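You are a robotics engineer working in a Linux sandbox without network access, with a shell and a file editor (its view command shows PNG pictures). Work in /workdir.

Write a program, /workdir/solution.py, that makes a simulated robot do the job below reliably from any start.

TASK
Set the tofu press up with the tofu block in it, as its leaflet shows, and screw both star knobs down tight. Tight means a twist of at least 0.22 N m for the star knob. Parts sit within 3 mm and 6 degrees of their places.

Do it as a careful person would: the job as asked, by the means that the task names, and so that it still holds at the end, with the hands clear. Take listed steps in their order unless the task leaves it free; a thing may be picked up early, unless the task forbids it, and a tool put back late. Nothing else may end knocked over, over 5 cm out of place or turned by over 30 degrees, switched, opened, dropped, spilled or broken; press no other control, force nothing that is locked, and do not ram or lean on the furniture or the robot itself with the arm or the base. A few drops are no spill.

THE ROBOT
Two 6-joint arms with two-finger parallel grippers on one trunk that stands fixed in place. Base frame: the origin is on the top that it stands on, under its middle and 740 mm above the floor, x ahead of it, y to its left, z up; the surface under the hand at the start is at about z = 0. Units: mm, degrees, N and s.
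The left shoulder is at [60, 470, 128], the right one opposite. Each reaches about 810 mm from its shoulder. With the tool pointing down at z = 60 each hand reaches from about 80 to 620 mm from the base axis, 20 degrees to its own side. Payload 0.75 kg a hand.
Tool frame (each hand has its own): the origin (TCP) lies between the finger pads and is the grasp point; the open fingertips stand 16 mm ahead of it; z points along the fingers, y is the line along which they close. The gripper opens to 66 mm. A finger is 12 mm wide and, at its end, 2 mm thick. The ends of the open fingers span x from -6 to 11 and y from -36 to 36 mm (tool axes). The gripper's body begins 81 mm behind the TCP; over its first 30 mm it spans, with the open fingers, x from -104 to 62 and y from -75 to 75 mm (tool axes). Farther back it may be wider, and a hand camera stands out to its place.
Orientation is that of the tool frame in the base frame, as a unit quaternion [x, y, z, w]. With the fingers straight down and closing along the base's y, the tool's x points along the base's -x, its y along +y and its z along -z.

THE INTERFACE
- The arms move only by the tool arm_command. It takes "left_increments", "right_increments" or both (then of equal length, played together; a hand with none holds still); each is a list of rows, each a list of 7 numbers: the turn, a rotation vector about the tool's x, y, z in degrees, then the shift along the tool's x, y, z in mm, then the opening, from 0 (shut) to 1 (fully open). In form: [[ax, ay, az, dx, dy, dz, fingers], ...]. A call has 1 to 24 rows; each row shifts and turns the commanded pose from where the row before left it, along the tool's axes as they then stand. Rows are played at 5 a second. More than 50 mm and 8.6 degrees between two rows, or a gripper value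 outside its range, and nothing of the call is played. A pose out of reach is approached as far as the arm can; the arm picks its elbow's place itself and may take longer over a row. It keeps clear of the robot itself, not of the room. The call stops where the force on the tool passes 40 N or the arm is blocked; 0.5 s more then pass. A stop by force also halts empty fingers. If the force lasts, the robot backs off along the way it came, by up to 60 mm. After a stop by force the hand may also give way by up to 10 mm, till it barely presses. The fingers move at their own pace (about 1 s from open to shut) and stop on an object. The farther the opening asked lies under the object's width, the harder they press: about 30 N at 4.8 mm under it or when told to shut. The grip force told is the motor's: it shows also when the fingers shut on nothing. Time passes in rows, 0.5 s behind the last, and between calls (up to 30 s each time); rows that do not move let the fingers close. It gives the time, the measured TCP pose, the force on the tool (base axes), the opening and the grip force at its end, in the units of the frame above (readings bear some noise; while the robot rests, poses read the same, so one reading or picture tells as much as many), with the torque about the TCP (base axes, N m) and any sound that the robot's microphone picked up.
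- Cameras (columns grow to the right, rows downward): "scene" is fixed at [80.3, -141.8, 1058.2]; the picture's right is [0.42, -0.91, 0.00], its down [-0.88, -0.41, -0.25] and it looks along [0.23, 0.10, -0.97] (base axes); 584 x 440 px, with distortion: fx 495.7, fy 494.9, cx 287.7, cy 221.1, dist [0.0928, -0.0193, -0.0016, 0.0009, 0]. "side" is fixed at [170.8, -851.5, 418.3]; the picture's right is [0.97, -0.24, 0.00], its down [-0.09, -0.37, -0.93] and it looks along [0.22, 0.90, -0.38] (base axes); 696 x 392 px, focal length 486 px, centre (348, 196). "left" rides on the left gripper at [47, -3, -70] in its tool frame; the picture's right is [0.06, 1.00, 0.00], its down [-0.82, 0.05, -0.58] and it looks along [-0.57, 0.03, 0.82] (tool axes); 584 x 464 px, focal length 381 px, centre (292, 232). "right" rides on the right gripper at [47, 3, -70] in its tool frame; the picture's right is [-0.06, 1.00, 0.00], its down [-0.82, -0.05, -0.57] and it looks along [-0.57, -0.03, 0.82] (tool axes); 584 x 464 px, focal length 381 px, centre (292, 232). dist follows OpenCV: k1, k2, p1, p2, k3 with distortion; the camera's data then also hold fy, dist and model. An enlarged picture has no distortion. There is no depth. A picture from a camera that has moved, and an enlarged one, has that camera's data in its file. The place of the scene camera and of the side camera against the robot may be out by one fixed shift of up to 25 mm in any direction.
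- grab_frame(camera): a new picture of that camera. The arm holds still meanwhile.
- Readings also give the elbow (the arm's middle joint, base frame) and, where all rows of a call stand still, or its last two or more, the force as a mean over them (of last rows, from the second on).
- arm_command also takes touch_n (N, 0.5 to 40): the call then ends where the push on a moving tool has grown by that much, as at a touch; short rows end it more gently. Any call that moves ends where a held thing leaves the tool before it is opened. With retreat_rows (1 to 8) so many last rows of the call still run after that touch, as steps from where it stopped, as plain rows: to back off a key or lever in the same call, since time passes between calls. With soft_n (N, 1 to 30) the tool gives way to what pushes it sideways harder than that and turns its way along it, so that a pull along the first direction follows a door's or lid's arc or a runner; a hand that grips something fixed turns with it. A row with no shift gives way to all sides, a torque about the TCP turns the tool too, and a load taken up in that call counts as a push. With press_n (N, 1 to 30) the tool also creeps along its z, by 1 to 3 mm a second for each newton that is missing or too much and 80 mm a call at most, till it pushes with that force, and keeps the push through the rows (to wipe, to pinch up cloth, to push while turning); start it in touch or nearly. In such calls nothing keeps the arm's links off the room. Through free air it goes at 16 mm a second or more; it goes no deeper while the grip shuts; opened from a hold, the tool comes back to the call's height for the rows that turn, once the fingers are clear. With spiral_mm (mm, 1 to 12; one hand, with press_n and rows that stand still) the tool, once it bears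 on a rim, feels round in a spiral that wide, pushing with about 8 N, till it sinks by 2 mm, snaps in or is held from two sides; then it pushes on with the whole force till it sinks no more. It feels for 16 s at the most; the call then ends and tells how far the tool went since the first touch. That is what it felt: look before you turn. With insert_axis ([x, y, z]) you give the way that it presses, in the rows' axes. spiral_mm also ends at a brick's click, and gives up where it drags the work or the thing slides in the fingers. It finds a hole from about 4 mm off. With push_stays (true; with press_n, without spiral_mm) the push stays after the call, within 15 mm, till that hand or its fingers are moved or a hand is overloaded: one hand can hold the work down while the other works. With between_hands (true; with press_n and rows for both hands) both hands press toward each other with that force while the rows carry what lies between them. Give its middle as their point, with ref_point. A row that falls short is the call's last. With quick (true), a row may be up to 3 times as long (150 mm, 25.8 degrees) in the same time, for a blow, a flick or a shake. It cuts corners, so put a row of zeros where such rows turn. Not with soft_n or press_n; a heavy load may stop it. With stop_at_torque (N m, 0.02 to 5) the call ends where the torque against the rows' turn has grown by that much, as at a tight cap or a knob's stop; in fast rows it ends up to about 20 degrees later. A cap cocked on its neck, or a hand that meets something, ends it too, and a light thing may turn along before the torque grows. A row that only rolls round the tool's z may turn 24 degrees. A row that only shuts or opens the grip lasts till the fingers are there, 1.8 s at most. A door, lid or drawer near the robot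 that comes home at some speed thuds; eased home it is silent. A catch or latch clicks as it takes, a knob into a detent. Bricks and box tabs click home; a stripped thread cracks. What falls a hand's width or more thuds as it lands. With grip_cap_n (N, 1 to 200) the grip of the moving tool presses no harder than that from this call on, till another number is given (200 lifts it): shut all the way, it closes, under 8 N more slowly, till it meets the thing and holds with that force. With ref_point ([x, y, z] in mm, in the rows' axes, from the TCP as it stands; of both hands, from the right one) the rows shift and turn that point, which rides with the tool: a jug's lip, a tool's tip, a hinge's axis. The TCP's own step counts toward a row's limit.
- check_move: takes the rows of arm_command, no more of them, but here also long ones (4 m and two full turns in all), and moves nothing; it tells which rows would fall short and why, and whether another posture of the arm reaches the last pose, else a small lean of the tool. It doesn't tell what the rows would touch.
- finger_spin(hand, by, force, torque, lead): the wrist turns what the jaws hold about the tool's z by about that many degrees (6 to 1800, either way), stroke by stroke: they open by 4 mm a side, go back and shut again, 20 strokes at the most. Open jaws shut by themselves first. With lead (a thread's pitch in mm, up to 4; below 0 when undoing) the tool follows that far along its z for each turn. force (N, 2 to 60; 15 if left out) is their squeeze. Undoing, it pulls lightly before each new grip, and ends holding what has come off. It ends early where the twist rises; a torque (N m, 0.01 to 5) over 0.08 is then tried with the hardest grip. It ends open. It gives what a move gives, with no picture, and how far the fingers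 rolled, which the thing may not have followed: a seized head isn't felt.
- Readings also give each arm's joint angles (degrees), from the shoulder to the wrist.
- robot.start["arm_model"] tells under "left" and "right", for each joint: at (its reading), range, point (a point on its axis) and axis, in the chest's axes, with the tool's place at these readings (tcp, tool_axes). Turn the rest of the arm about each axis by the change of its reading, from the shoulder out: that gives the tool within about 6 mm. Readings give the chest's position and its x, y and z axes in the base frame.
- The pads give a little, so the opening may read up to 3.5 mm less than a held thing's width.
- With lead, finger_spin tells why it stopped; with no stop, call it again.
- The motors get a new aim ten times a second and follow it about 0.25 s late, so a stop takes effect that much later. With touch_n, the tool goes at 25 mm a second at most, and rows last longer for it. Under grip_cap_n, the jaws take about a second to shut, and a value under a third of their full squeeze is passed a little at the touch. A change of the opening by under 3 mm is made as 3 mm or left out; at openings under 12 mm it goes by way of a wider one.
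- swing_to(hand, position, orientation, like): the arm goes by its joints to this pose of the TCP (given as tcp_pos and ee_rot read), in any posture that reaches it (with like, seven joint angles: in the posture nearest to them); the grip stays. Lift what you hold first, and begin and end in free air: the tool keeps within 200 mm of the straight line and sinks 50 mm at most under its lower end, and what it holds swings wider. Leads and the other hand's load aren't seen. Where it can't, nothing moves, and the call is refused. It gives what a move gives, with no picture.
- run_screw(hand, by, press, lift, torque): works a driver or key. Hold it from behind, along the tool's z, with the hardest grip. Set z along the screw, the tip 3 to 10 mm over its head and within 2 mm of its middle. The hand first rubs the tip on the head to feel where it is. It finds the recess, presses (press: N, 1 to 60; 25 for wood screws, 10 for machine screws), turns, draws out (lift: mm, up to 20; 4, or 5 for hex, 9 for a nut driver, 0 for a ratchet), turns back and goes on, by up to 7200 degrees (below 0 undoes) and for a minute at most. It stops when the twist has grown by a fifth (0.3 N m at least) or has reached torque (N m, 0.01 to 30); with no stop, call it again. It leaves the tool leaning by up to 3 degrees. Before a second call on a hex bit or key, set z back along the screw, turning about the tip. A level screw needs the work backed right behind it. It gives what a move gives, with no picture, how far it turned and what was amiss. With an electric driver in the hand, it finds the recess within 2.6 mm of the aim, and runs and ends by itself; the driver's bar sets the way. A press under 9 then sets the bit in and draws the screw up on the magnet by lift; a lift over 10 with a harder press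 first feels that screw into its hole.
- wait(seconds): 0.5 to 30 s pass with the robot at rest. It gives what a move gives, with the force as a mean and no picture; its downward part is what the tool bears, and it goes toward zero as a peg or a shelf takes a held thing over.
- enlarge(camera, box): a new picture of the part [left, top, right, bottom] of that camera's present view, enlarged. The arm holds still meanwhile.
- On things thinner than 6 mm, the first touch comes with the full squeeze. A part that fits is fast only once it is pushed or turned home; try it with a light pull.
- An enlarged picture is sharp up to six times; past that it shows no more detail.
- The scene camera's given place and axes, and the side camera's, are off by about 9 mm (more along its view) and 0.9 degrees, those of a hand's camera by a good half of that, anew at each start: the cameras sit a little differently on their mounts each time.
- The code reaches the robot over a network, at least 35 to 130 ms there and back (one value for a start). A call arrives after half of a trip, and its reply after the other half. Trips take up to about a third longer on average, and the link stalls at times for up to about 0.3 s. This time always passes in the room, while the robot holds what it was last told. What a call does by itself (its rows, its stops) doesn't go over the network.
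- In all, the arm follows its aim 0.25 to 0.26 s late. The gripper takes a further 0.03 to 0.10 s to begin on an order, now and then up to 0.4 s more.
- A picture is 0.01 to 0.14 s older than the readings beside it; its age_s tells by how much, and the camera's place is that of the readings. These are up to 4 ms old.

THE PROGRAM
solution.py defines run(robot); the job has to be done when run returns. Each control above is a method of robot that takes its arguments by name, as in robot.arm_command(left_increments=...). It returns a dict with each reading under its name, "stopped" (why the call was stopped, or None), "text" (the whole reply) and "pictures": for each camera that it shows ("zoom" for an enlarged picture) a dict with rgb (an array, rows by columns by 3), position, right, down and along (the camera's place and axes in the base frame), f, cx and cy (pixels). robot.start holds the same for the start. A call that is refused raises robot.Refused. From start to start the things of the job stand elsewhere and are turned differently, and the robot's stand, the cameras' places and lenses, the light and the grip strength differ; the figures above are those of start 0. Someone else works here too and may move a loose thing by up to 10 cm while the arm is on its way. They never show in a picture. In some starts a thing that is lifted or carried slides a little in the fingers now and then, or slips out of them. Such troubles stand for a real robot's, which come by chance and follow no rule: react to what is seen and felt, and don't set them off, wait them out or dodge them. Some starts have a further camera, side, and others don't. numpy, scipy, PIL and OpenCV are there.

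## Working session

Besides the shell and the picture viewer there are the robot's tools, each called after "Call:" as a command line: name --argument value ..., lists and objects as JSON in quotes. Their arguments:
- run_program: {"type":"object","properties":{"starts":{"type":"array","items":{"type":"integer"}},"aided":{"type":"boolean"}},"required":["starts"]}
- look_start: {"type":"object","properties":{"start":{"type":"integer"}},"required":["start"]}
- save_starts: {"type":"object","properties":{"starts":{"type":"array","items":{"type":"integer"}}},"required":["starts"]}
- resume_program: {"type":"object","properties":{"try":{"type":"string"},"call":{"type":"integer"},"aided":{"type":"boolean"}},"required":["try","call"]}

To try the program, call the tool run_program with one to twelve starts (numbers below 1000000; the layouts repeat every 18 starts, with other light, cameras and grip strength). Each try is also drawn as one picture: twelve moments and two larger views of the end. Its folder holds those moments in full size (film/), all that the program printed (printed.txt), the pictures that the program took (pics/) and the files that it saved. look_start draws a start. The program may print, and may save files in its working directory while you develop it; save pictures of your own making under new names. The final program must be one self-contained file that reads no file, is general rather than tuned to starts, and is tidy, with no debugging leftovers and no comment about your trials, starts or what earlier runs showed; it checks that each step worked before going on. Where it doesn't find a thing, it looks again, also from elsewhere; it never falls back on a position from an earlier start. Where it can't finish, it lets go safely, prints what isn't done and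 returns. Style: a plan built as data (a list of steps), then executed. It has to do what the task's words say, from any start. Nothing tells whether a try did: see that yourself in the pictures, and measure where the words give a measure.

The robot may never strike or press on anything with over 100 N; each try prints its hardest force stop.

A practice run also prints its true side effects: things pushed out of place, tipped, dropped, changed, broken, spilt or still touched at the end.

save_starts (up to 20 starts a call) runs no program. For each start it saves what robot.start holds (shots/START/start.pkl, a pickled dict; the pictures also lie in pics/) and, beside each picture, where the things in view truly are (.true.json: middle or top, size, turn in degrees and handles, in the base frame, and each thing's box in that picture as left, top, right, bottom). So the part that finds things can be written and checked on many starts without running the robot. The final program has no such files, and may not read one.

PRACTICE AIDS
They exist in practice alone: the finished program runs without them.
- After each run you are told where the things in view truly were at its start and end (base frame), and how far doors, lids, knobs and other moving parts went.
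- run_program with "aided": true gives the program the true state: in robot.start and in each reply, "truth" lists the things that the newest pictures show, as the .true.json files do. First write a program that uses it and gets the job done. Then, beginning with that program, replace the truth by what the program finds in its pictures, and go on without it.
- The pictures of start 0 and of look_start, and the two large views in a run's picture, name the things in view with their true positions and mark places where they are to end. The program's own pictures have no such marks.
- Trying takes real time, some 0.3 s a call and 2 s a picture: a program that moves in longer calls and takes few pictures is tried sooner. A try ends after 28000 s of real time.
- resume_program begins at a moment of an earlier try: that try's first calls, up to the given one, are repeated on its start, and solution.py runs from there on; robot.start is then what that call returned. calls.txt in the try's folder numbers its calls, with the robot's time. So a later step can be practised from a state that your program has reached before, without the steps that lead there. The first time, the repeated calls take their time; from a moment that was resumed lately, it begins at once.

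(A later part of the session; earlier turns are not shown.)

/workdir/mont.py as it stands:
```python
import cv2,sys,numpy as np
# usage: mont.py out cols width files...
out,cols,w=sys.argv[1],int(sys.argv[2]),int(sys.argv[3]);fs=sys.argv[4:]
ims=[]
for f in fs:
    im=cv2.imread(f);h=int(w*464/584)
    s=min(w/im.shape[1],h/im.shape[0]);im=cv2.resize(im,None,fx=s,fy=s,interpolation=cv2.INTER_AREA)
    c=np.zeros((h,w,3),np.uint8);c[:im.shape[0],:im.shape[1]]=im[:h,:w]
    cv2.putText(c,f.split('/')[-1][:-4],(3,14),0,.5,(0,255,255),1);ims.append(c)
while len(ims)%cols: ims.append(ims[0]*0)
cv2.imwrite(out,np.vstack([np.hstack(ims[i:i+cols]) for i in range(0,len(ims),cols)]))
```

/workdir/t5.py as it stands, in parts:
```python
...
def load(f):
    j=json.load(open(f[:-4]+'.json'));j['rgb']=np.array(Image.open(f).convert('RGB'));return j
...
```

Call:
run_program --starts '[121,122,123,124,125,126,127,128,129,130]' --aided false

```text
start 121: the program ran to its end; ended at 1273 s after 1102 calls; force stops 0; side effects: none; picture: runs/076_start121/film.png
truly, at the start (base frame, mm): press base middle [286.0, 25.0, 66.0], turned -7.0 degrees; drip pan middle [382.0, 229.0, 11.0], turned -120.0 degrees; draining grid middle [229.0, 364.0, 19.0], turned 81.0 degrees; tofu block middle [379.0, 446.0, 25.0], turned -80.0 degrees; pressing board middle [526.0, -348.0, 17.0], turned 168.0 degrees; steel collar middle [327.0, -389.0, 4.0], turned 176.0 degrees; spacer sleeve middle [209.0, -262.0, 12.0], turned 149.0 degrees; steel collar middle [122.0, -252.0, 4.0], turned 111.0 degrees; spacer sleeve middle [185.0, -176.0, 12.0], turned 20.0 degrees; star knob middle [283.0, -156.0, 11.0], turned -25.0 degrees; star knob middle [376.0, -225.0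, 11.0], turned -11.0 degrees; tofu press leaflet middle [600.0, 92.0, 133.0], turned -91.0 degrees; tofu dish middle [379.0, 446.0, 5.0], turned -80.0 degrees
truly, at the end (base frame, mm): press base middle [288.0, 28.0, 66.0], turned -4.0 degrees; drip pan middle [287.0, 28.0, 31.0], turned 176.0 degrees; draining grid middle [289.0, 28.0, 43.0], turned 176.0 degrees; tofu block middle [289.0, 28.0, 53.0], turned -4.0 degrees; pressing board middle [287.0, 28.0, 91.0], turned 176.0 degrees; steel collar middle [378.0, 22.0, 92.0], turned -103.0 degrees; spacer sleeve middle [198.0, 34.0, 108.0], turned 172.0 degrees; steel collar middle [198.0, 35.0, 92.0], turned 131.0 degrees; spacer sleeve middle [377.0, 22.0, 108.0], turned -42.0 degrees; star knob middle [198.0, 34.0, 130.0], turned -11.0 degrees; star knob middle [378.0, 22.0, 130.0], turned 41.0 degrees; tofu dish middle [379.0, 446.0, 5.0], turned -80.0 degrees; juice glass middle [397.0, -790.0, 43.0], turned -90.0 degrees
The press is set up with the tofu in it, and both star knobs are tight.

start 122: the program ran to its end; ended at 1353 s after 1107 calls; force stops 0; side effects: none; picture: runs/076_start122/film.png
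truly, at the start (base frame, mm): press base middle [331.0, 53.0, 66.0], turned -87.0 degrees; drip pan middle [146.0, 156.0, 11.0], turned -132.0 degrees; draining grid middle [369.0, 273.0, 19.0], turned -29.0 degrees; tofu block middle [416.0, 473.0, 25.0], turned -127.0 degrees; pressing board middle [554.0, -283.0, 17.0], turned 18.0 degrees; steel collar middle [177.0, -8.0, 4.0], turned -172.0 degrees; spacer sleeve middle [96.0, -45.0, 12.0], turned 72.0 degrees; steel collar middle [59.0, -333.0, 4.0], turned 157.0 degrees; spacer sleeve middle [97.0, 10.0, 12.0], turned -100.0 degrees; star knob middle [215.0, -335.0, 11.0], turned -103.0 degrees; star knob middle [286.0, -298.0, 11.0], turned 52.0 degrees; tofu press leaflet middle [576.0, 65.0, 133.0], turned -90.0 degrees
truly, at the end (base frame, mm): press base middle [331.0, 53.0, 66.0], turned -87.0 degrees; drip pan middle [331.0, 53.0, 31.0], turned -86.0 degrees; draining grid middle [330.0, 54.0, 43.0], turned -86.0 degrees; tofu block middle [331.0, 52.0, 53.0], turned 93.0 degrees; pressing board middle [331.0, 53.0, 91.0], turned 93.0 degrees; steel collar middle [335.0, -36.0, 92.0], turned 162.0 degrees; spacer sleeve middle [336.0, -36.0, 108.0], turned 10.0 degrees; steel collar middle [326.0, 142.0, 92.0], turned -159.0 degrees; spacer sleeve middle [326.0, 143.0, 108.0], turned -31.0 degrees; star knob middle [326.0, 143.0, 130.0], turned -54.0 degrees; star knob middle [336.0, -36.0, 130.0], turned 60.0 degrees; salt pot middle [257.0, -740.0, 21.0], turned -90.0 degrees; juice glass middle [347.0, -740.0, 43.0], turned -90.0 degrees; tofu dish middle [416.0, 473.0, 5.0], turned -127.0 degrees; pepper shaker middle [187.0, -840.0, 31.0], turned -90.0 degrees; oil cruet middle [367.0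, -840.0, 46.0], turned -90.0 degrees
The press is set up with the tofu in it, and both star knobs are tight.

start 123: the program ran to its end; ended at 1309 s after 1036 calls; force stops 0; side effects: none; picture: runs/076_start123/film.png
truly, at the start (base frame, mm): press base middle [319.0, 90.0, 66.0], turned -89.0 degrees; drip pan middle [413.0, 319.0, 11.0], turned -85.0 degrees; draining grid middle [121.0, 135.0, 19.0], turned 8.0 degrees; tofu block middle [217.0, 375.0, 25.0], turned -122.0 degrees; pressing board middle [388.0, -184.0, 17.0], turned -75.0 degrees; steel collar middle [246.0, -88.0, 4.0], turned -36.0 degrees; spacer sleeve middle [430.0, 93.0, 12.0], turned -82.0 degrees; steel collar middle [121.0, -182.0, 4.0], turned 171.0 degrees; spacer sleeve middle [166.0, 22.0, 12.0], turned -71.0 degrees; star knob middle [198.0, -206.0, 11.0], turned -5.0 degrees; star knob middle [295.0, -342.0, 11.0], turned 140.0 degrees; tofu press leaflet middle [569.0, 10.0, 133.0], turned -90.0 degrees; tofu dish middle [217.0, 375.0, 5.0], turned -122.0 degrees
truly, at the end (base frame, mm): press base middle [319.0, 90.0, 66.0], turned -89.0 degrees; drip pan middle [318.0, 91.0, 31.0], turned -89.0 degrees; draining grid middle [318.0, 91.0, 43.0], turned -89.0 degrees; tofu block middle [318.0, 90.0, 53.0], turned 91.0 degrees; pressing board middle [318.0, 90.0, 91.0], turned -89.0 degrees; steel collar middle [317.0, 181.0, 92.0], turned -24.0 degrees; spacer sleeve middle [319.0, 1.0, 108.0], turned 0.0 degrees; steel collar middle [319.0, 0.0, 92.0], turned 122.0 degrees; spacer sleeve middle [318.0, 179.0, 108.0], turned -29.0 degrees; star knob middle [318.0, 180.0, 130.0], turned 31.0 degrees; star knob middle [320.0, 0.0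, 130.0], turned 175.0 degrees; tofu dish middle [217.0, 375.0, 5.0], turned -122.0 degrees; salt pot middle [257.0, -740.0, 21.0], turned -90.0 degrees; juice glass middle [347.0, -740.0, 43.0], turned -90.0 degrees; pepper shaker middle [187.0, -840.0, 31.0], turned -90.0 degrees; oil cruet middle [367.0, -840.0, 46.0], turned -90.0 degrees
The press is set up with the tofu in it, and both star knobs are tight.

start 124: the program ran to its end; ended at 1368 s after 1116 calls; force stops 0; side effects: none; picture: runs/076_start124/film.png
truly, at the start (base frame, mm): press base middle [241.0, 85.0, 66.0], turned -2.0 degrees; drip pan middle [327.0, 327.0, 11.0], turned -110.0 degrees; draining grid middle [41.0, 269.0, 19.0], turned -89.0 degrees; tofu block middle [225.0, 506.0, 25.0], turned -95.0 degrees; pressing board middle [322.0, -228.0, 17.0], turned -92.0 degrees; steel collar middle [84.0, -66.0, 4.0], turned 81.0 degrees; spacer sleeve middle [219.0, -195.0, 12.0], turned 67.0 degrees; steel collar middle [483.0, -279.0, 4.0], turned 70.0 degrees; spacer sleeve middle [313.0, -37.0, 12.0], turned 122.0 degrees; star knob middle [172.0, -141.0, 11.0], turned -152.0 degrees; star knob middle [28.0, -267.0, 11.0], turned 97.0 degrees; tofu press leaflet middle [520.0, 42.0, 133.0], turned -89.0 degrees
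truly, at the end (base frame, mm): press base middle [241.0, 86.0, 66.0], turned -2.0 degrees; drip pan middle [241.0, 85.0, 31.0], turned -2.0 degrees; draining grid middle [241.0, 86.0, 43.0], turned -2.0 degrees; tofu block middle [241.0, 86.0, 53.0], turned 178.0 degrees; pressing board middle [241.0, 85.0, 91.0], turned -2.0 degrees; steel collar middle [330.0, 83.0, 92.0], turned -147.0 degrees; spacer sleeve middle [152.0, 88.0, 108.0], turned 115.0 degrees; steel collar middle [151.0, 88.0, 92.0], turned 124.0 degrees; spacer sleeve middle [330.0, 83.0, 108.0], turned 133.0 degrees; star knob middle [331.0, 83.0, 130.0], turned -130.0 degrees; star knob middle [151.0, 88.0, 130.0], turned 41.0 degrees; tofu dish middle [225.0, 506.0, 5.0], turned -95.0 degrees; juice glass middle [297.0, -740.0, 43.0], turned -90.0 degrees; salt pot middle [207.0, -740.0, 21.0], turned -90.0 degrees; oil cruet middle [317.0, -840.0, 46.0], turned -90.0 degrees
The press is set up with the tofu in it, and both star knobs are tight.

start 125: the program ran to its end; ended at 1417 s after 1109 calls; force stops 0; side effects: none; picture: runs/076_start125/film.png
truly, at the start (base frame, mm): press base middle [259.0, 63.0, 66.0], turned -102.0 degrees; drip pan middle [378.0, 320.0, 11.0], turned -83.0 degrees; draining grid middle [136.0, 286.0, 19.0], turned 105.0 degrees; tofu block middle [269.0, 482.0, 25.0], turned -93.0 degrees; pressing board middle [414.0, -257.0, 17.0], turned 20.0 degrees; steel collar middle [391.0, 194.0, 4.0], turned 145.0 degrees; spacer sleeve middle [325.0, -426.0, 12.0], turned -127.0 degrees; steel collar middle [70.0, -253.0, 4.0], turned -120.0 degrees; spacer sleeve middle [419.0, 82.0, 12.0], turned -175.0 degrees; star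 knob middle [311.0, -120.0, 11.0], turned -144.0 degrees; star knob middle [239.0, -215.0, 11.0], turned 53.0 degrees; tofu press leaflet middle [576.0, 65.0, 133.0], turned -90.0 degrees
truly, at the end (base frame, mm): press base middle [258.0, 63.0, 66.0], turned -102.0 degrees; drip pan middle [259.0, 64.0, 31.0], turned -102.0 degrees; draining grid middle [258.0, 64.0, 43.0], turned 78.0 degrees; tofu block middle [258.0, 64.0, 53.0], turned 78.0 degrees; pressing board middle [258.0, 64.0, 91.0], turned 78.0 degrees; steel collar middle [277.0, 151.0, 92.0], turned 105.0 degrees; spacer sleeve middle [239.0, -24.0, 108.0], turned -65.0 degrees; steel collar middle [239.0, -24.0, 92.0], turned -149.0 degrees; spacer sleeve middle [277.0, 151.0, 108.0], turned -144.0 degrees; star knob middle [277.0, 151.0, 130.0], turned -171.0 degrees; star knob middle [239.0, -25.0, 130.0], turned 75.0 degrees; tofu dish middle [269.0, 481.0, 5.0], turned -93.0 degrees; salt pot middle [257.0, -740.0, 21.0], turned -90.0 degrees; juice glass middle [347.0, -740.0, 43.0], turned -90.0 degrees; pepper shaker middle [187.0, -840.0, 31.0], turned -90.0 degrees; oil cruet middle [367.0, -840.0, 46.0], turned -90.0 degrees
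The press is set up with the tofu in it, and both star knobs are tight.

start 126: the program ran to its end; ended at 1379 s after 1122 calls; force stops 0; side effects: none; picture: runs/076_start126/film.png
truly, at the start (base frame, mm): press base middle [406.0, 10.0, 66.0], turned -83.0 degrees; drip pan middle [366.0, 241.0, 11.0], turned -105.0 degrees; draining grid middle [153.0, 69.0, 19.0], turned -53.0 degrees; tofu block middle [410.0, 428.0, 25.0], turned -78.0 degrees; pressing board middle [441.0, -236.0, 17.0], turned -85.0 degrees; steel collar middle [252.0, -123.0, 4.0], turned 68.0 degrees; spacer sleeve middle [647.0, -235.0, 12.0], turned -127.0 degrees; steel collar middle [179.0, -302.0, 4.0], turned -48.0 degrees; spacer sleeve middle [275.0, -51.0, 12.0], turned -139.0 degrees; star knob middle [323.0, -210.0, 11.0], turned -86.0 degrees; star knob middle [381.0, -415.0, 11.0], turned -90.0 degrees; tofu press leaflet middle [613.0, 43.0, 133.0], turned -90.0 degrees
truly, at the end (base frame, mm): press base middle [405.0, 9.0, 66.0], turned -83.0 degrees; drip pan middle [405.0, 11.0, 31.0], turned -83.0 degrees; draining grid middle [405.0, 10.0, 43.0], turned -84.0 degrees; tofu block middle [405.0, 10.0, 53.0], turned -83.0 degrees; pressing board middle [406.0, 9.0, 91.0], turned -83.0 degrees; steel collar middle [416.0, -80.0, 92.0], turned 50.0 degrees; spacer sleeve middle [395.0, 99.0, 108.0], turned -52.0 degrees; steel collar middle [395.0, 100.0, 92.0], turned -16.0 degrees; spacer sleeve middle [416.0, -79.0, 108.0], turned -128.0 degrees; star knob middle [415.0, -80.0, 130.0], turned -113.0 degrees; star knob middle [395.0, 99.0, 130.0], turned -6.0 degrees; tofu dish middle [410.0, 428.0, 5.0], turned -78.0 degrees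; juice glass middle [397.0, -790.0, 43.0], turned -90.0 degrees
The press is set up with the tofu in it, and both star knobs are tight.

start 127: the program ran to its end; ended at 1435 s after 1137 calls; force stops 0; side effects: none; picture: runs/076_start127/film.png
truly, at the start (base frame, mm): press base middle [393.0, -30.0, 66.0], turned 100.0 degrees; drip pan middle [151.0, 35.0, 11.0], turned -79.0 degrees; draining grid middle [286.0, 256.0, 19.0], turned -64.0 degrees; tofu block middle [447.0, 409.0, 25.0], turned -65.0 degrees; pressing board middle [454.0, -301.0, 17.0], turned 92.0 degrees; steel collar middle [267.0, -81.0, 4.0], turned -26.0 degrees; spacer sleeve middle [246.0, 53.0, 12.0], turned 87.0 degrees; steel collar middle [372.0, -348.0, 4.0], turned 158.0 degrees; spacer sleeve middle [96.0, -200.0, 12.0], turned -141.0 degrees; star knob middle [189.0, -349.0, 11.0], turned -107.0 degrees; star knob middle [348.0, -231.0, 11.0], turned -116.0 degrees; tofu press leaflet middle [609.0, 53.0, 133.0], turned -92.0 degrees; tofu dish middle [447.0, 409.0, 5.0], turned -65.0 degrees
truly, at the end (base frame, mm): press base middle [393.0, -30.0, 66.0], turned 100.0 degrees; drip pan middle [393.0, -30.0, 31.0], turned -80.0 degrees; draining grid middle [393.0, -31.0, 43.0], turned -80.0 degrees; tofu block middle [392.0, -29.0, 53.0], turned 100.0 degrees; pressing board middle [392.0, -29.0, 91.0], turned 100.0 degrees; steel collar middle [377.0, 60.0, 92.0], turned -29.0 degrees; spacer sleeve middle [378.0, 59.0, 108.0], turned 94.0 degrees; steel collar middle [409.0, -118.0, 92.0], turned -177.0 degrees; spacer sleeve middle [409.0, -118.0, 108.0], turned 169.0 degrees; star knob middle [377.0, 59.0, 130.0], turned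 -59.0 degrees; star knob middle [409.0, -118.0, 130.0], turned -104.0 degrees; tofu dish middle [447.0, 409.0, 5.0], turned -65.0 degrees; juice glass middle [397.0, -790.0, 43.0], turned -90.0 degrees
The press is set up with the tofu in it, and both star knobs are tight.

start 128: the program ran to its end; ended at 1336 s after 1092 calls; force stops 0; side effects: none; picture: runs/076_start128/film.png
truly, at the start (base frame, mm): press base middle [406.0, -10.0, 66.0], turned -70.0 degrees; drip pan middle [427.0, 209.0, 11.0], turned 16.0 degrees; draining grid middle [210.0, 263.0, 19.0], turned -44.0 degrees; tofu block middle [341.0, 453.0, 25.0], turned -67.0 degrees; pressing board middle [421.0, -331.0, 17.0], turned -7.0 degrees; steel collar middle [178.0, 84.0, 4.0], turned 143.0 degrees; spacer sleeve middle [222.0, -177.0, 12.0], turned -22.0 degrees; steel collar middle [246.0, -29.0, 4.0], turned 5.0 degrees; spacer sleeve middle [287.0, -180.0, 12.0], turned 23.0 degrees; star knob middle [53.0, -219.0, 11.0], turned -8.0 degrees; star knob middle [117.0, -95.0, 11.0], turned 94.0 degrees; tofu press leaflet middle [626.0, 15.0, 133.0], turned -90.0 degrees
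truly, at the end (base frame, mm): press base middle [406.0, -11.0, 66.0], turned -70.0 degrees; drip pan middle [405.0, -11.0, 31.0], turned -70.0 degrees; draining grid middle [405.0, -10.0, 43.0], turned 109.0 degrees; tofu block middle [405.0, -11.0, 53.0], turned -71.0 degrees; pressing board middle [405.0, -10.0, 91.0], turned 109.0 degrees; steel collar middle [376.0, 75.0, 92.0], turned 148.0 degrees; spacer sleeve middle [376.0, 75.0, 108.0], turned 13.0 degrees; steel collar middle [436.0, -94.0, 92.0], turned 1.0 degrees; spacer sleeve middle [436.0, -95.0, 108.0], turned -1.0 degrees; star knob middle [375.0, 74.0, 130.0], turned -10.0 degrees; star knob middle [436.0, -95.0, 130.0], turned 47.0 degrees; tofu dish middle [341.0, 453.0, 5.0], turned -67.0 degrees; juice glass middle [397.0, -790.0, 43.0], turned -90.0 degrees
The press is set up with the tofu in it, and both star knobs are tight.

start 129: the program ran to its end; ended at 1362 s after 1033 calls; force stops 0; side effects: none; picture: runs/076_start129/film.png
truly, at the start (base frame, mm): press base middle [314.0, 2.0, 66.0], turned 85.0 degrees; drip pan middle [442.0, 417.0, 11.0], turned -71.0 degrees; draining grid middle [190.0, 292.0, 19.0], turned 24.0 degrees; tofu block middle [255.0, 448.0, 25.0], turned -83.0 degrees; pressing board middle [485.0, -304.0, 17.0], turned 69.0 degrees; steel collar middle [132.0, -119.0, 4.0], turned 142.0 degrees; spacer sleeve middle [314.0, -337.0, 12.0], turned -124.0 degrees; steel collar middle [79.0, 24.0, 4.0], turned -110.0 degrees; spacer sleeve middle [445.0, -64.0, 12.0], turned -142.0 degrees; star knob middle [147.0, -212.0, 11.0], turned -5.0 degrees; star knob middle [80.0, -261.0, 11.0], turned 135.0 degrees; tofu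 press leaflet middle [577.0, 61.0, 133.0], turned -89.0 degrees
truly, at the end (base frame, mm): press base middle [314.0, 2.0, 66.0], turned 85.0 degrees; drip pan middle [314.0, 2.0, 31.0], turned -95.0 degrees; draining grid middle [315.0, 3.0, 43.0], turned -95.0 degrees; tofu block middle [314.0, 1.0, 53.0], turned -96.0 degrees; pressing board middle [313.0, 1.0, 91.0], turned 85.0 degrees; steel collar middle [322.0, 91.0, 92.0], turned -166.0 degrees; spacer sleeve middle [305.0, -87.0, 108.0], turned -94.0 degrees; steel collar middle [306.0, -89.0, 92.0], turned -74.0 degrees; spacer sleeve middle [322.0, 91.0, 108.0], turned -69.0 degrees; star knob middle [323.0, 91.0, 130.0], turned 24.0 degrees; star knob middle [306.0, -88.0, 130.0], turned 94.0 degrees; tofu dish middle [255.0, 448.0, 5.0], turned -83.0 degrees; salt pot middle [257.0, -740.0, 21.0], turned -90.0 degrees; juice glass middle [347.0, -740.0, 43.0], turned -90.0 degrees; oil cruet middle [367.0, -840.0, 46.0], turned -90.0 degrees
The press is set up with the tofu in it, and both star knobs are tight.

start 130: the program ran to its end; ended at 1386 s after 1109 calls; force stops 0; side effects: none; picture: runs/076_start130/film.png
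truly, at the start (base frame, mm): press base middle [397.0, -1.0, 66.0], turned 113.0 degrees; drip pan middle [337.0, 217.0, 11.0], turned -7.0 degrees; draining grid middle [153.0, 90.0, 19.0], turned -102.0 degrees; tofu block middle [267.0, 377.0, 25.0], turned -75.0 degrees; pressing board middle [451.0, -273.0, 17.0], turned -87.0 degrees; steel collar middle [300.0, -221.0, 4.0], turned -68.0 degrees; spacer sleeve middle [183.0, -407.0, 12.0], turned 8.0 degrees; steel collar middle [179.0, -39.0, 4.0], turned -53.0 degrees; spacer sleeve middle [156.0, -310.0, 12.0], turned -88.0 degrees; star knob middle [104.0, -117.0, 11.0], turned -85.0 degrees; star knob middle [351.0, -343.0, 11.0], turned 102.0 degrees; tofu dish middle [267.0, 377.0, 5.0], turned -75.0 degrees
truly, at the end (base frame, mm): press base middle [397.0, -1.0, 66.0], turned 113.0 degrees; drip pan middle [396.0, -2.0, 31.0], turned -67.0 degrees; draining grid middle [397.0, 1.0, 43.0], turned -67.0 degrees; tofu block middle [396.0, 0.0, 53.0], turned -67.0 degrees; pressing board middle [397.0, 0.0, 91.0], turned -67.0 degrees; steel collar middle [432.0, -84.0, 92.0], turned -59.0 degrees; spacer sleeve middle [362.0, 81.0, 108.0], turned 45.0 degrees; steel collar middle [362.0, 81.0, 92.0], turned -17.0 degrees; spacer sleeve middle [432.0, -84.0, 108.0], turned -95.0 degrees; star knob middle [361.0, 81.0, 130.0], turned -49.0 degrees; star knob middle [432.0, -84.0, 130.0], turned 110.0 degrees; tofu dish middle [267.0, 377.0, 5.0], turned -75.0 degrees; salt pot middle [307.0, -790.0, 21.0], turned -90.0 degrees; juice glass middle [397.0, -790.0, 43.0], turned -90.0 degrees
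The press is set up with the tofu in it, and both star knobs are tight.
```

```bash
cd /workdir && cp solution.py old/solution_076.py && cmp solution.py runs/076_start121/solution.py && echo same; ls runs/076_start121; cat runs/076_start121/printed.txt; tail -5 runs/076_start121/calls.txt | cut -c1-300; ls runs | tail -12
```

```text
same
calls.txt
film
film.png
pics
printed.txt
solution.py
The press is set up with the tofu in it, and both star knobs are tight.
1098 1264.5 s arm_command
1099 1269.1 s arm_command
1100 1271.0 s arm_command
1101 1272.2 s arm_command
1102 1273.3 s arm_command
075_start117
075_start120
076_start121
076_start122
076_start123
076_start124
076_start125
076_start126
076_start127
076_start128
076_start129
076_start130
```

View /workdir/runs/076_start130/film.png

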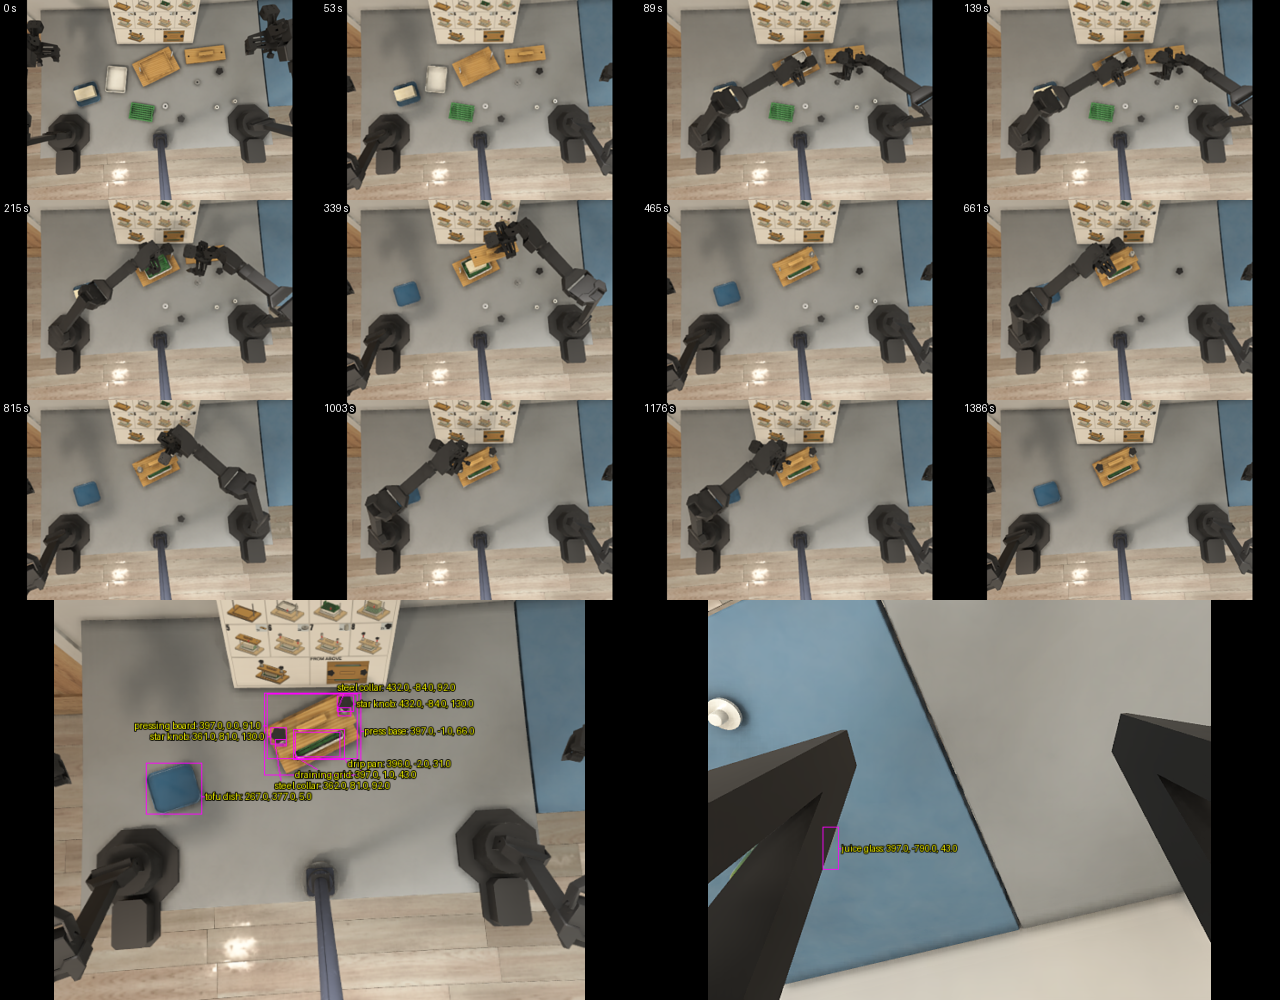

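```bash
cd /workdir && ls shots | tr '\n' ' '; ls shots/$(ls shots | head -1) shots/$(ls shots | head -1)/pics; ls runs | head -12; ls runs/001*/pics | head -30; ls tmp | grep -i leaf; ls exp
```

```text
0 1 10 11 12 13 14 15 16 17 2 3 4 5 6 7 8 9 shots/0:
pics
start.pkl

shots/0/pics:
000_left.json
000_left.png
000_left.true.json
000_right.json
000_right.png
000_right.true.json
000_scene.json
000_scene.png
000_scene.true.json
000_side.json
000_side.png
000_side.true.json
002_start0
003_start0
004_start0
005_start0
005_start14
005_start22
005_start7
006_start1
006_start5
007_start1
008_start1
009_start1
back.py
base0.py
common.py
dev.py
e1.py
e2.py
e3.py
e4.py
e5.py
e6.py
e7.py
e8.py
e9.py
once.py
only.py
p.py
p3.py
p4.py
probe52.py
run.py
t13.py
t13b.py
t_band.py
t_flip.py
t_fric.py
t_knob.py
t_reach.py
t_rigid.py
t_settle.py
t_side.py
t_tofu.py
t_tofu2.py
t_tofu3.pyls: cannot access 'runs/001*/pics': No such file or directory
```

```bash
cd /workdir && ls runs/002_start0 runs/002_start0/pics runs/003_start0/pics | head -60; python3 - <<'E'
import json,cv2,numpy as np,glob
tiles=[]
for s in range(18):
    f=f'shots/{s}/pics/000_side'
    try: t=json.load(open(f+'.true.json'))
    except Exception: continue
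    t=t['things'] if isinstance(t,dict) else t
    l=[x for x in t if 'leaflet' in x['name']]
    if not l: continue
    b=[int(v) for v in l[0]['box']]
    im=cv2.imread(f+'.png')[max(b[1],0):b[3],max(b[0],0):b[2]]
    im=cv2.resize(im,(400,400),interpolation=cv2.INTER_CUBIC);cv2.putText(im,str(s),(5,20),0,0.7,(0,0,255),2);tiles.append(im)
print(len(tiles))
while len(tiles)%4: tiles.append(np.zeros_like(tiles[0]))
cv2.imwrite('tmp/leafs.png',np.vstack([np.hstack(tiles[i:i+4]) for i in range(0,len(tiles),4)]))
E
```

```text
runs/002_start0:
calls.txt
film
film.png
pics
printed.txt
solution.py

runs/002_start0/pics:
000_left.json
000_left.png
000_right.json
000_right.png
000_scene.json
000_scene.png
000_side.json
000_side.png
001_zoom.json
001_zoom.png
002_zoom.json
002_zoom.png
003_zoom.json
003_zoom.png
005_scene.json
005_scene.png
006_zoom.json
006_zoom.png
007_zoom.json
007_zoom.png
008_zoom.json
008_zoom.png
009_zoom.json
009_zoom.png
010_zoom.json
010_zoom.png
011_zoom.json
011_zoom.png

runs/003_start0/pics:
000_left.json
000_left.png
000_right.json
000_right.png
000_scene.json
000_scene.png
000_side.json
000_side.png
001_zoom.json
001_zoom.png
15
```

```bash
cd /workdir && python3 mont.py tmp/m.png 3 520 runs/002_start0/pics/0{01,02,03,06,07,08,09,10,11}_zoom.png
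```

```text
(no output)
```

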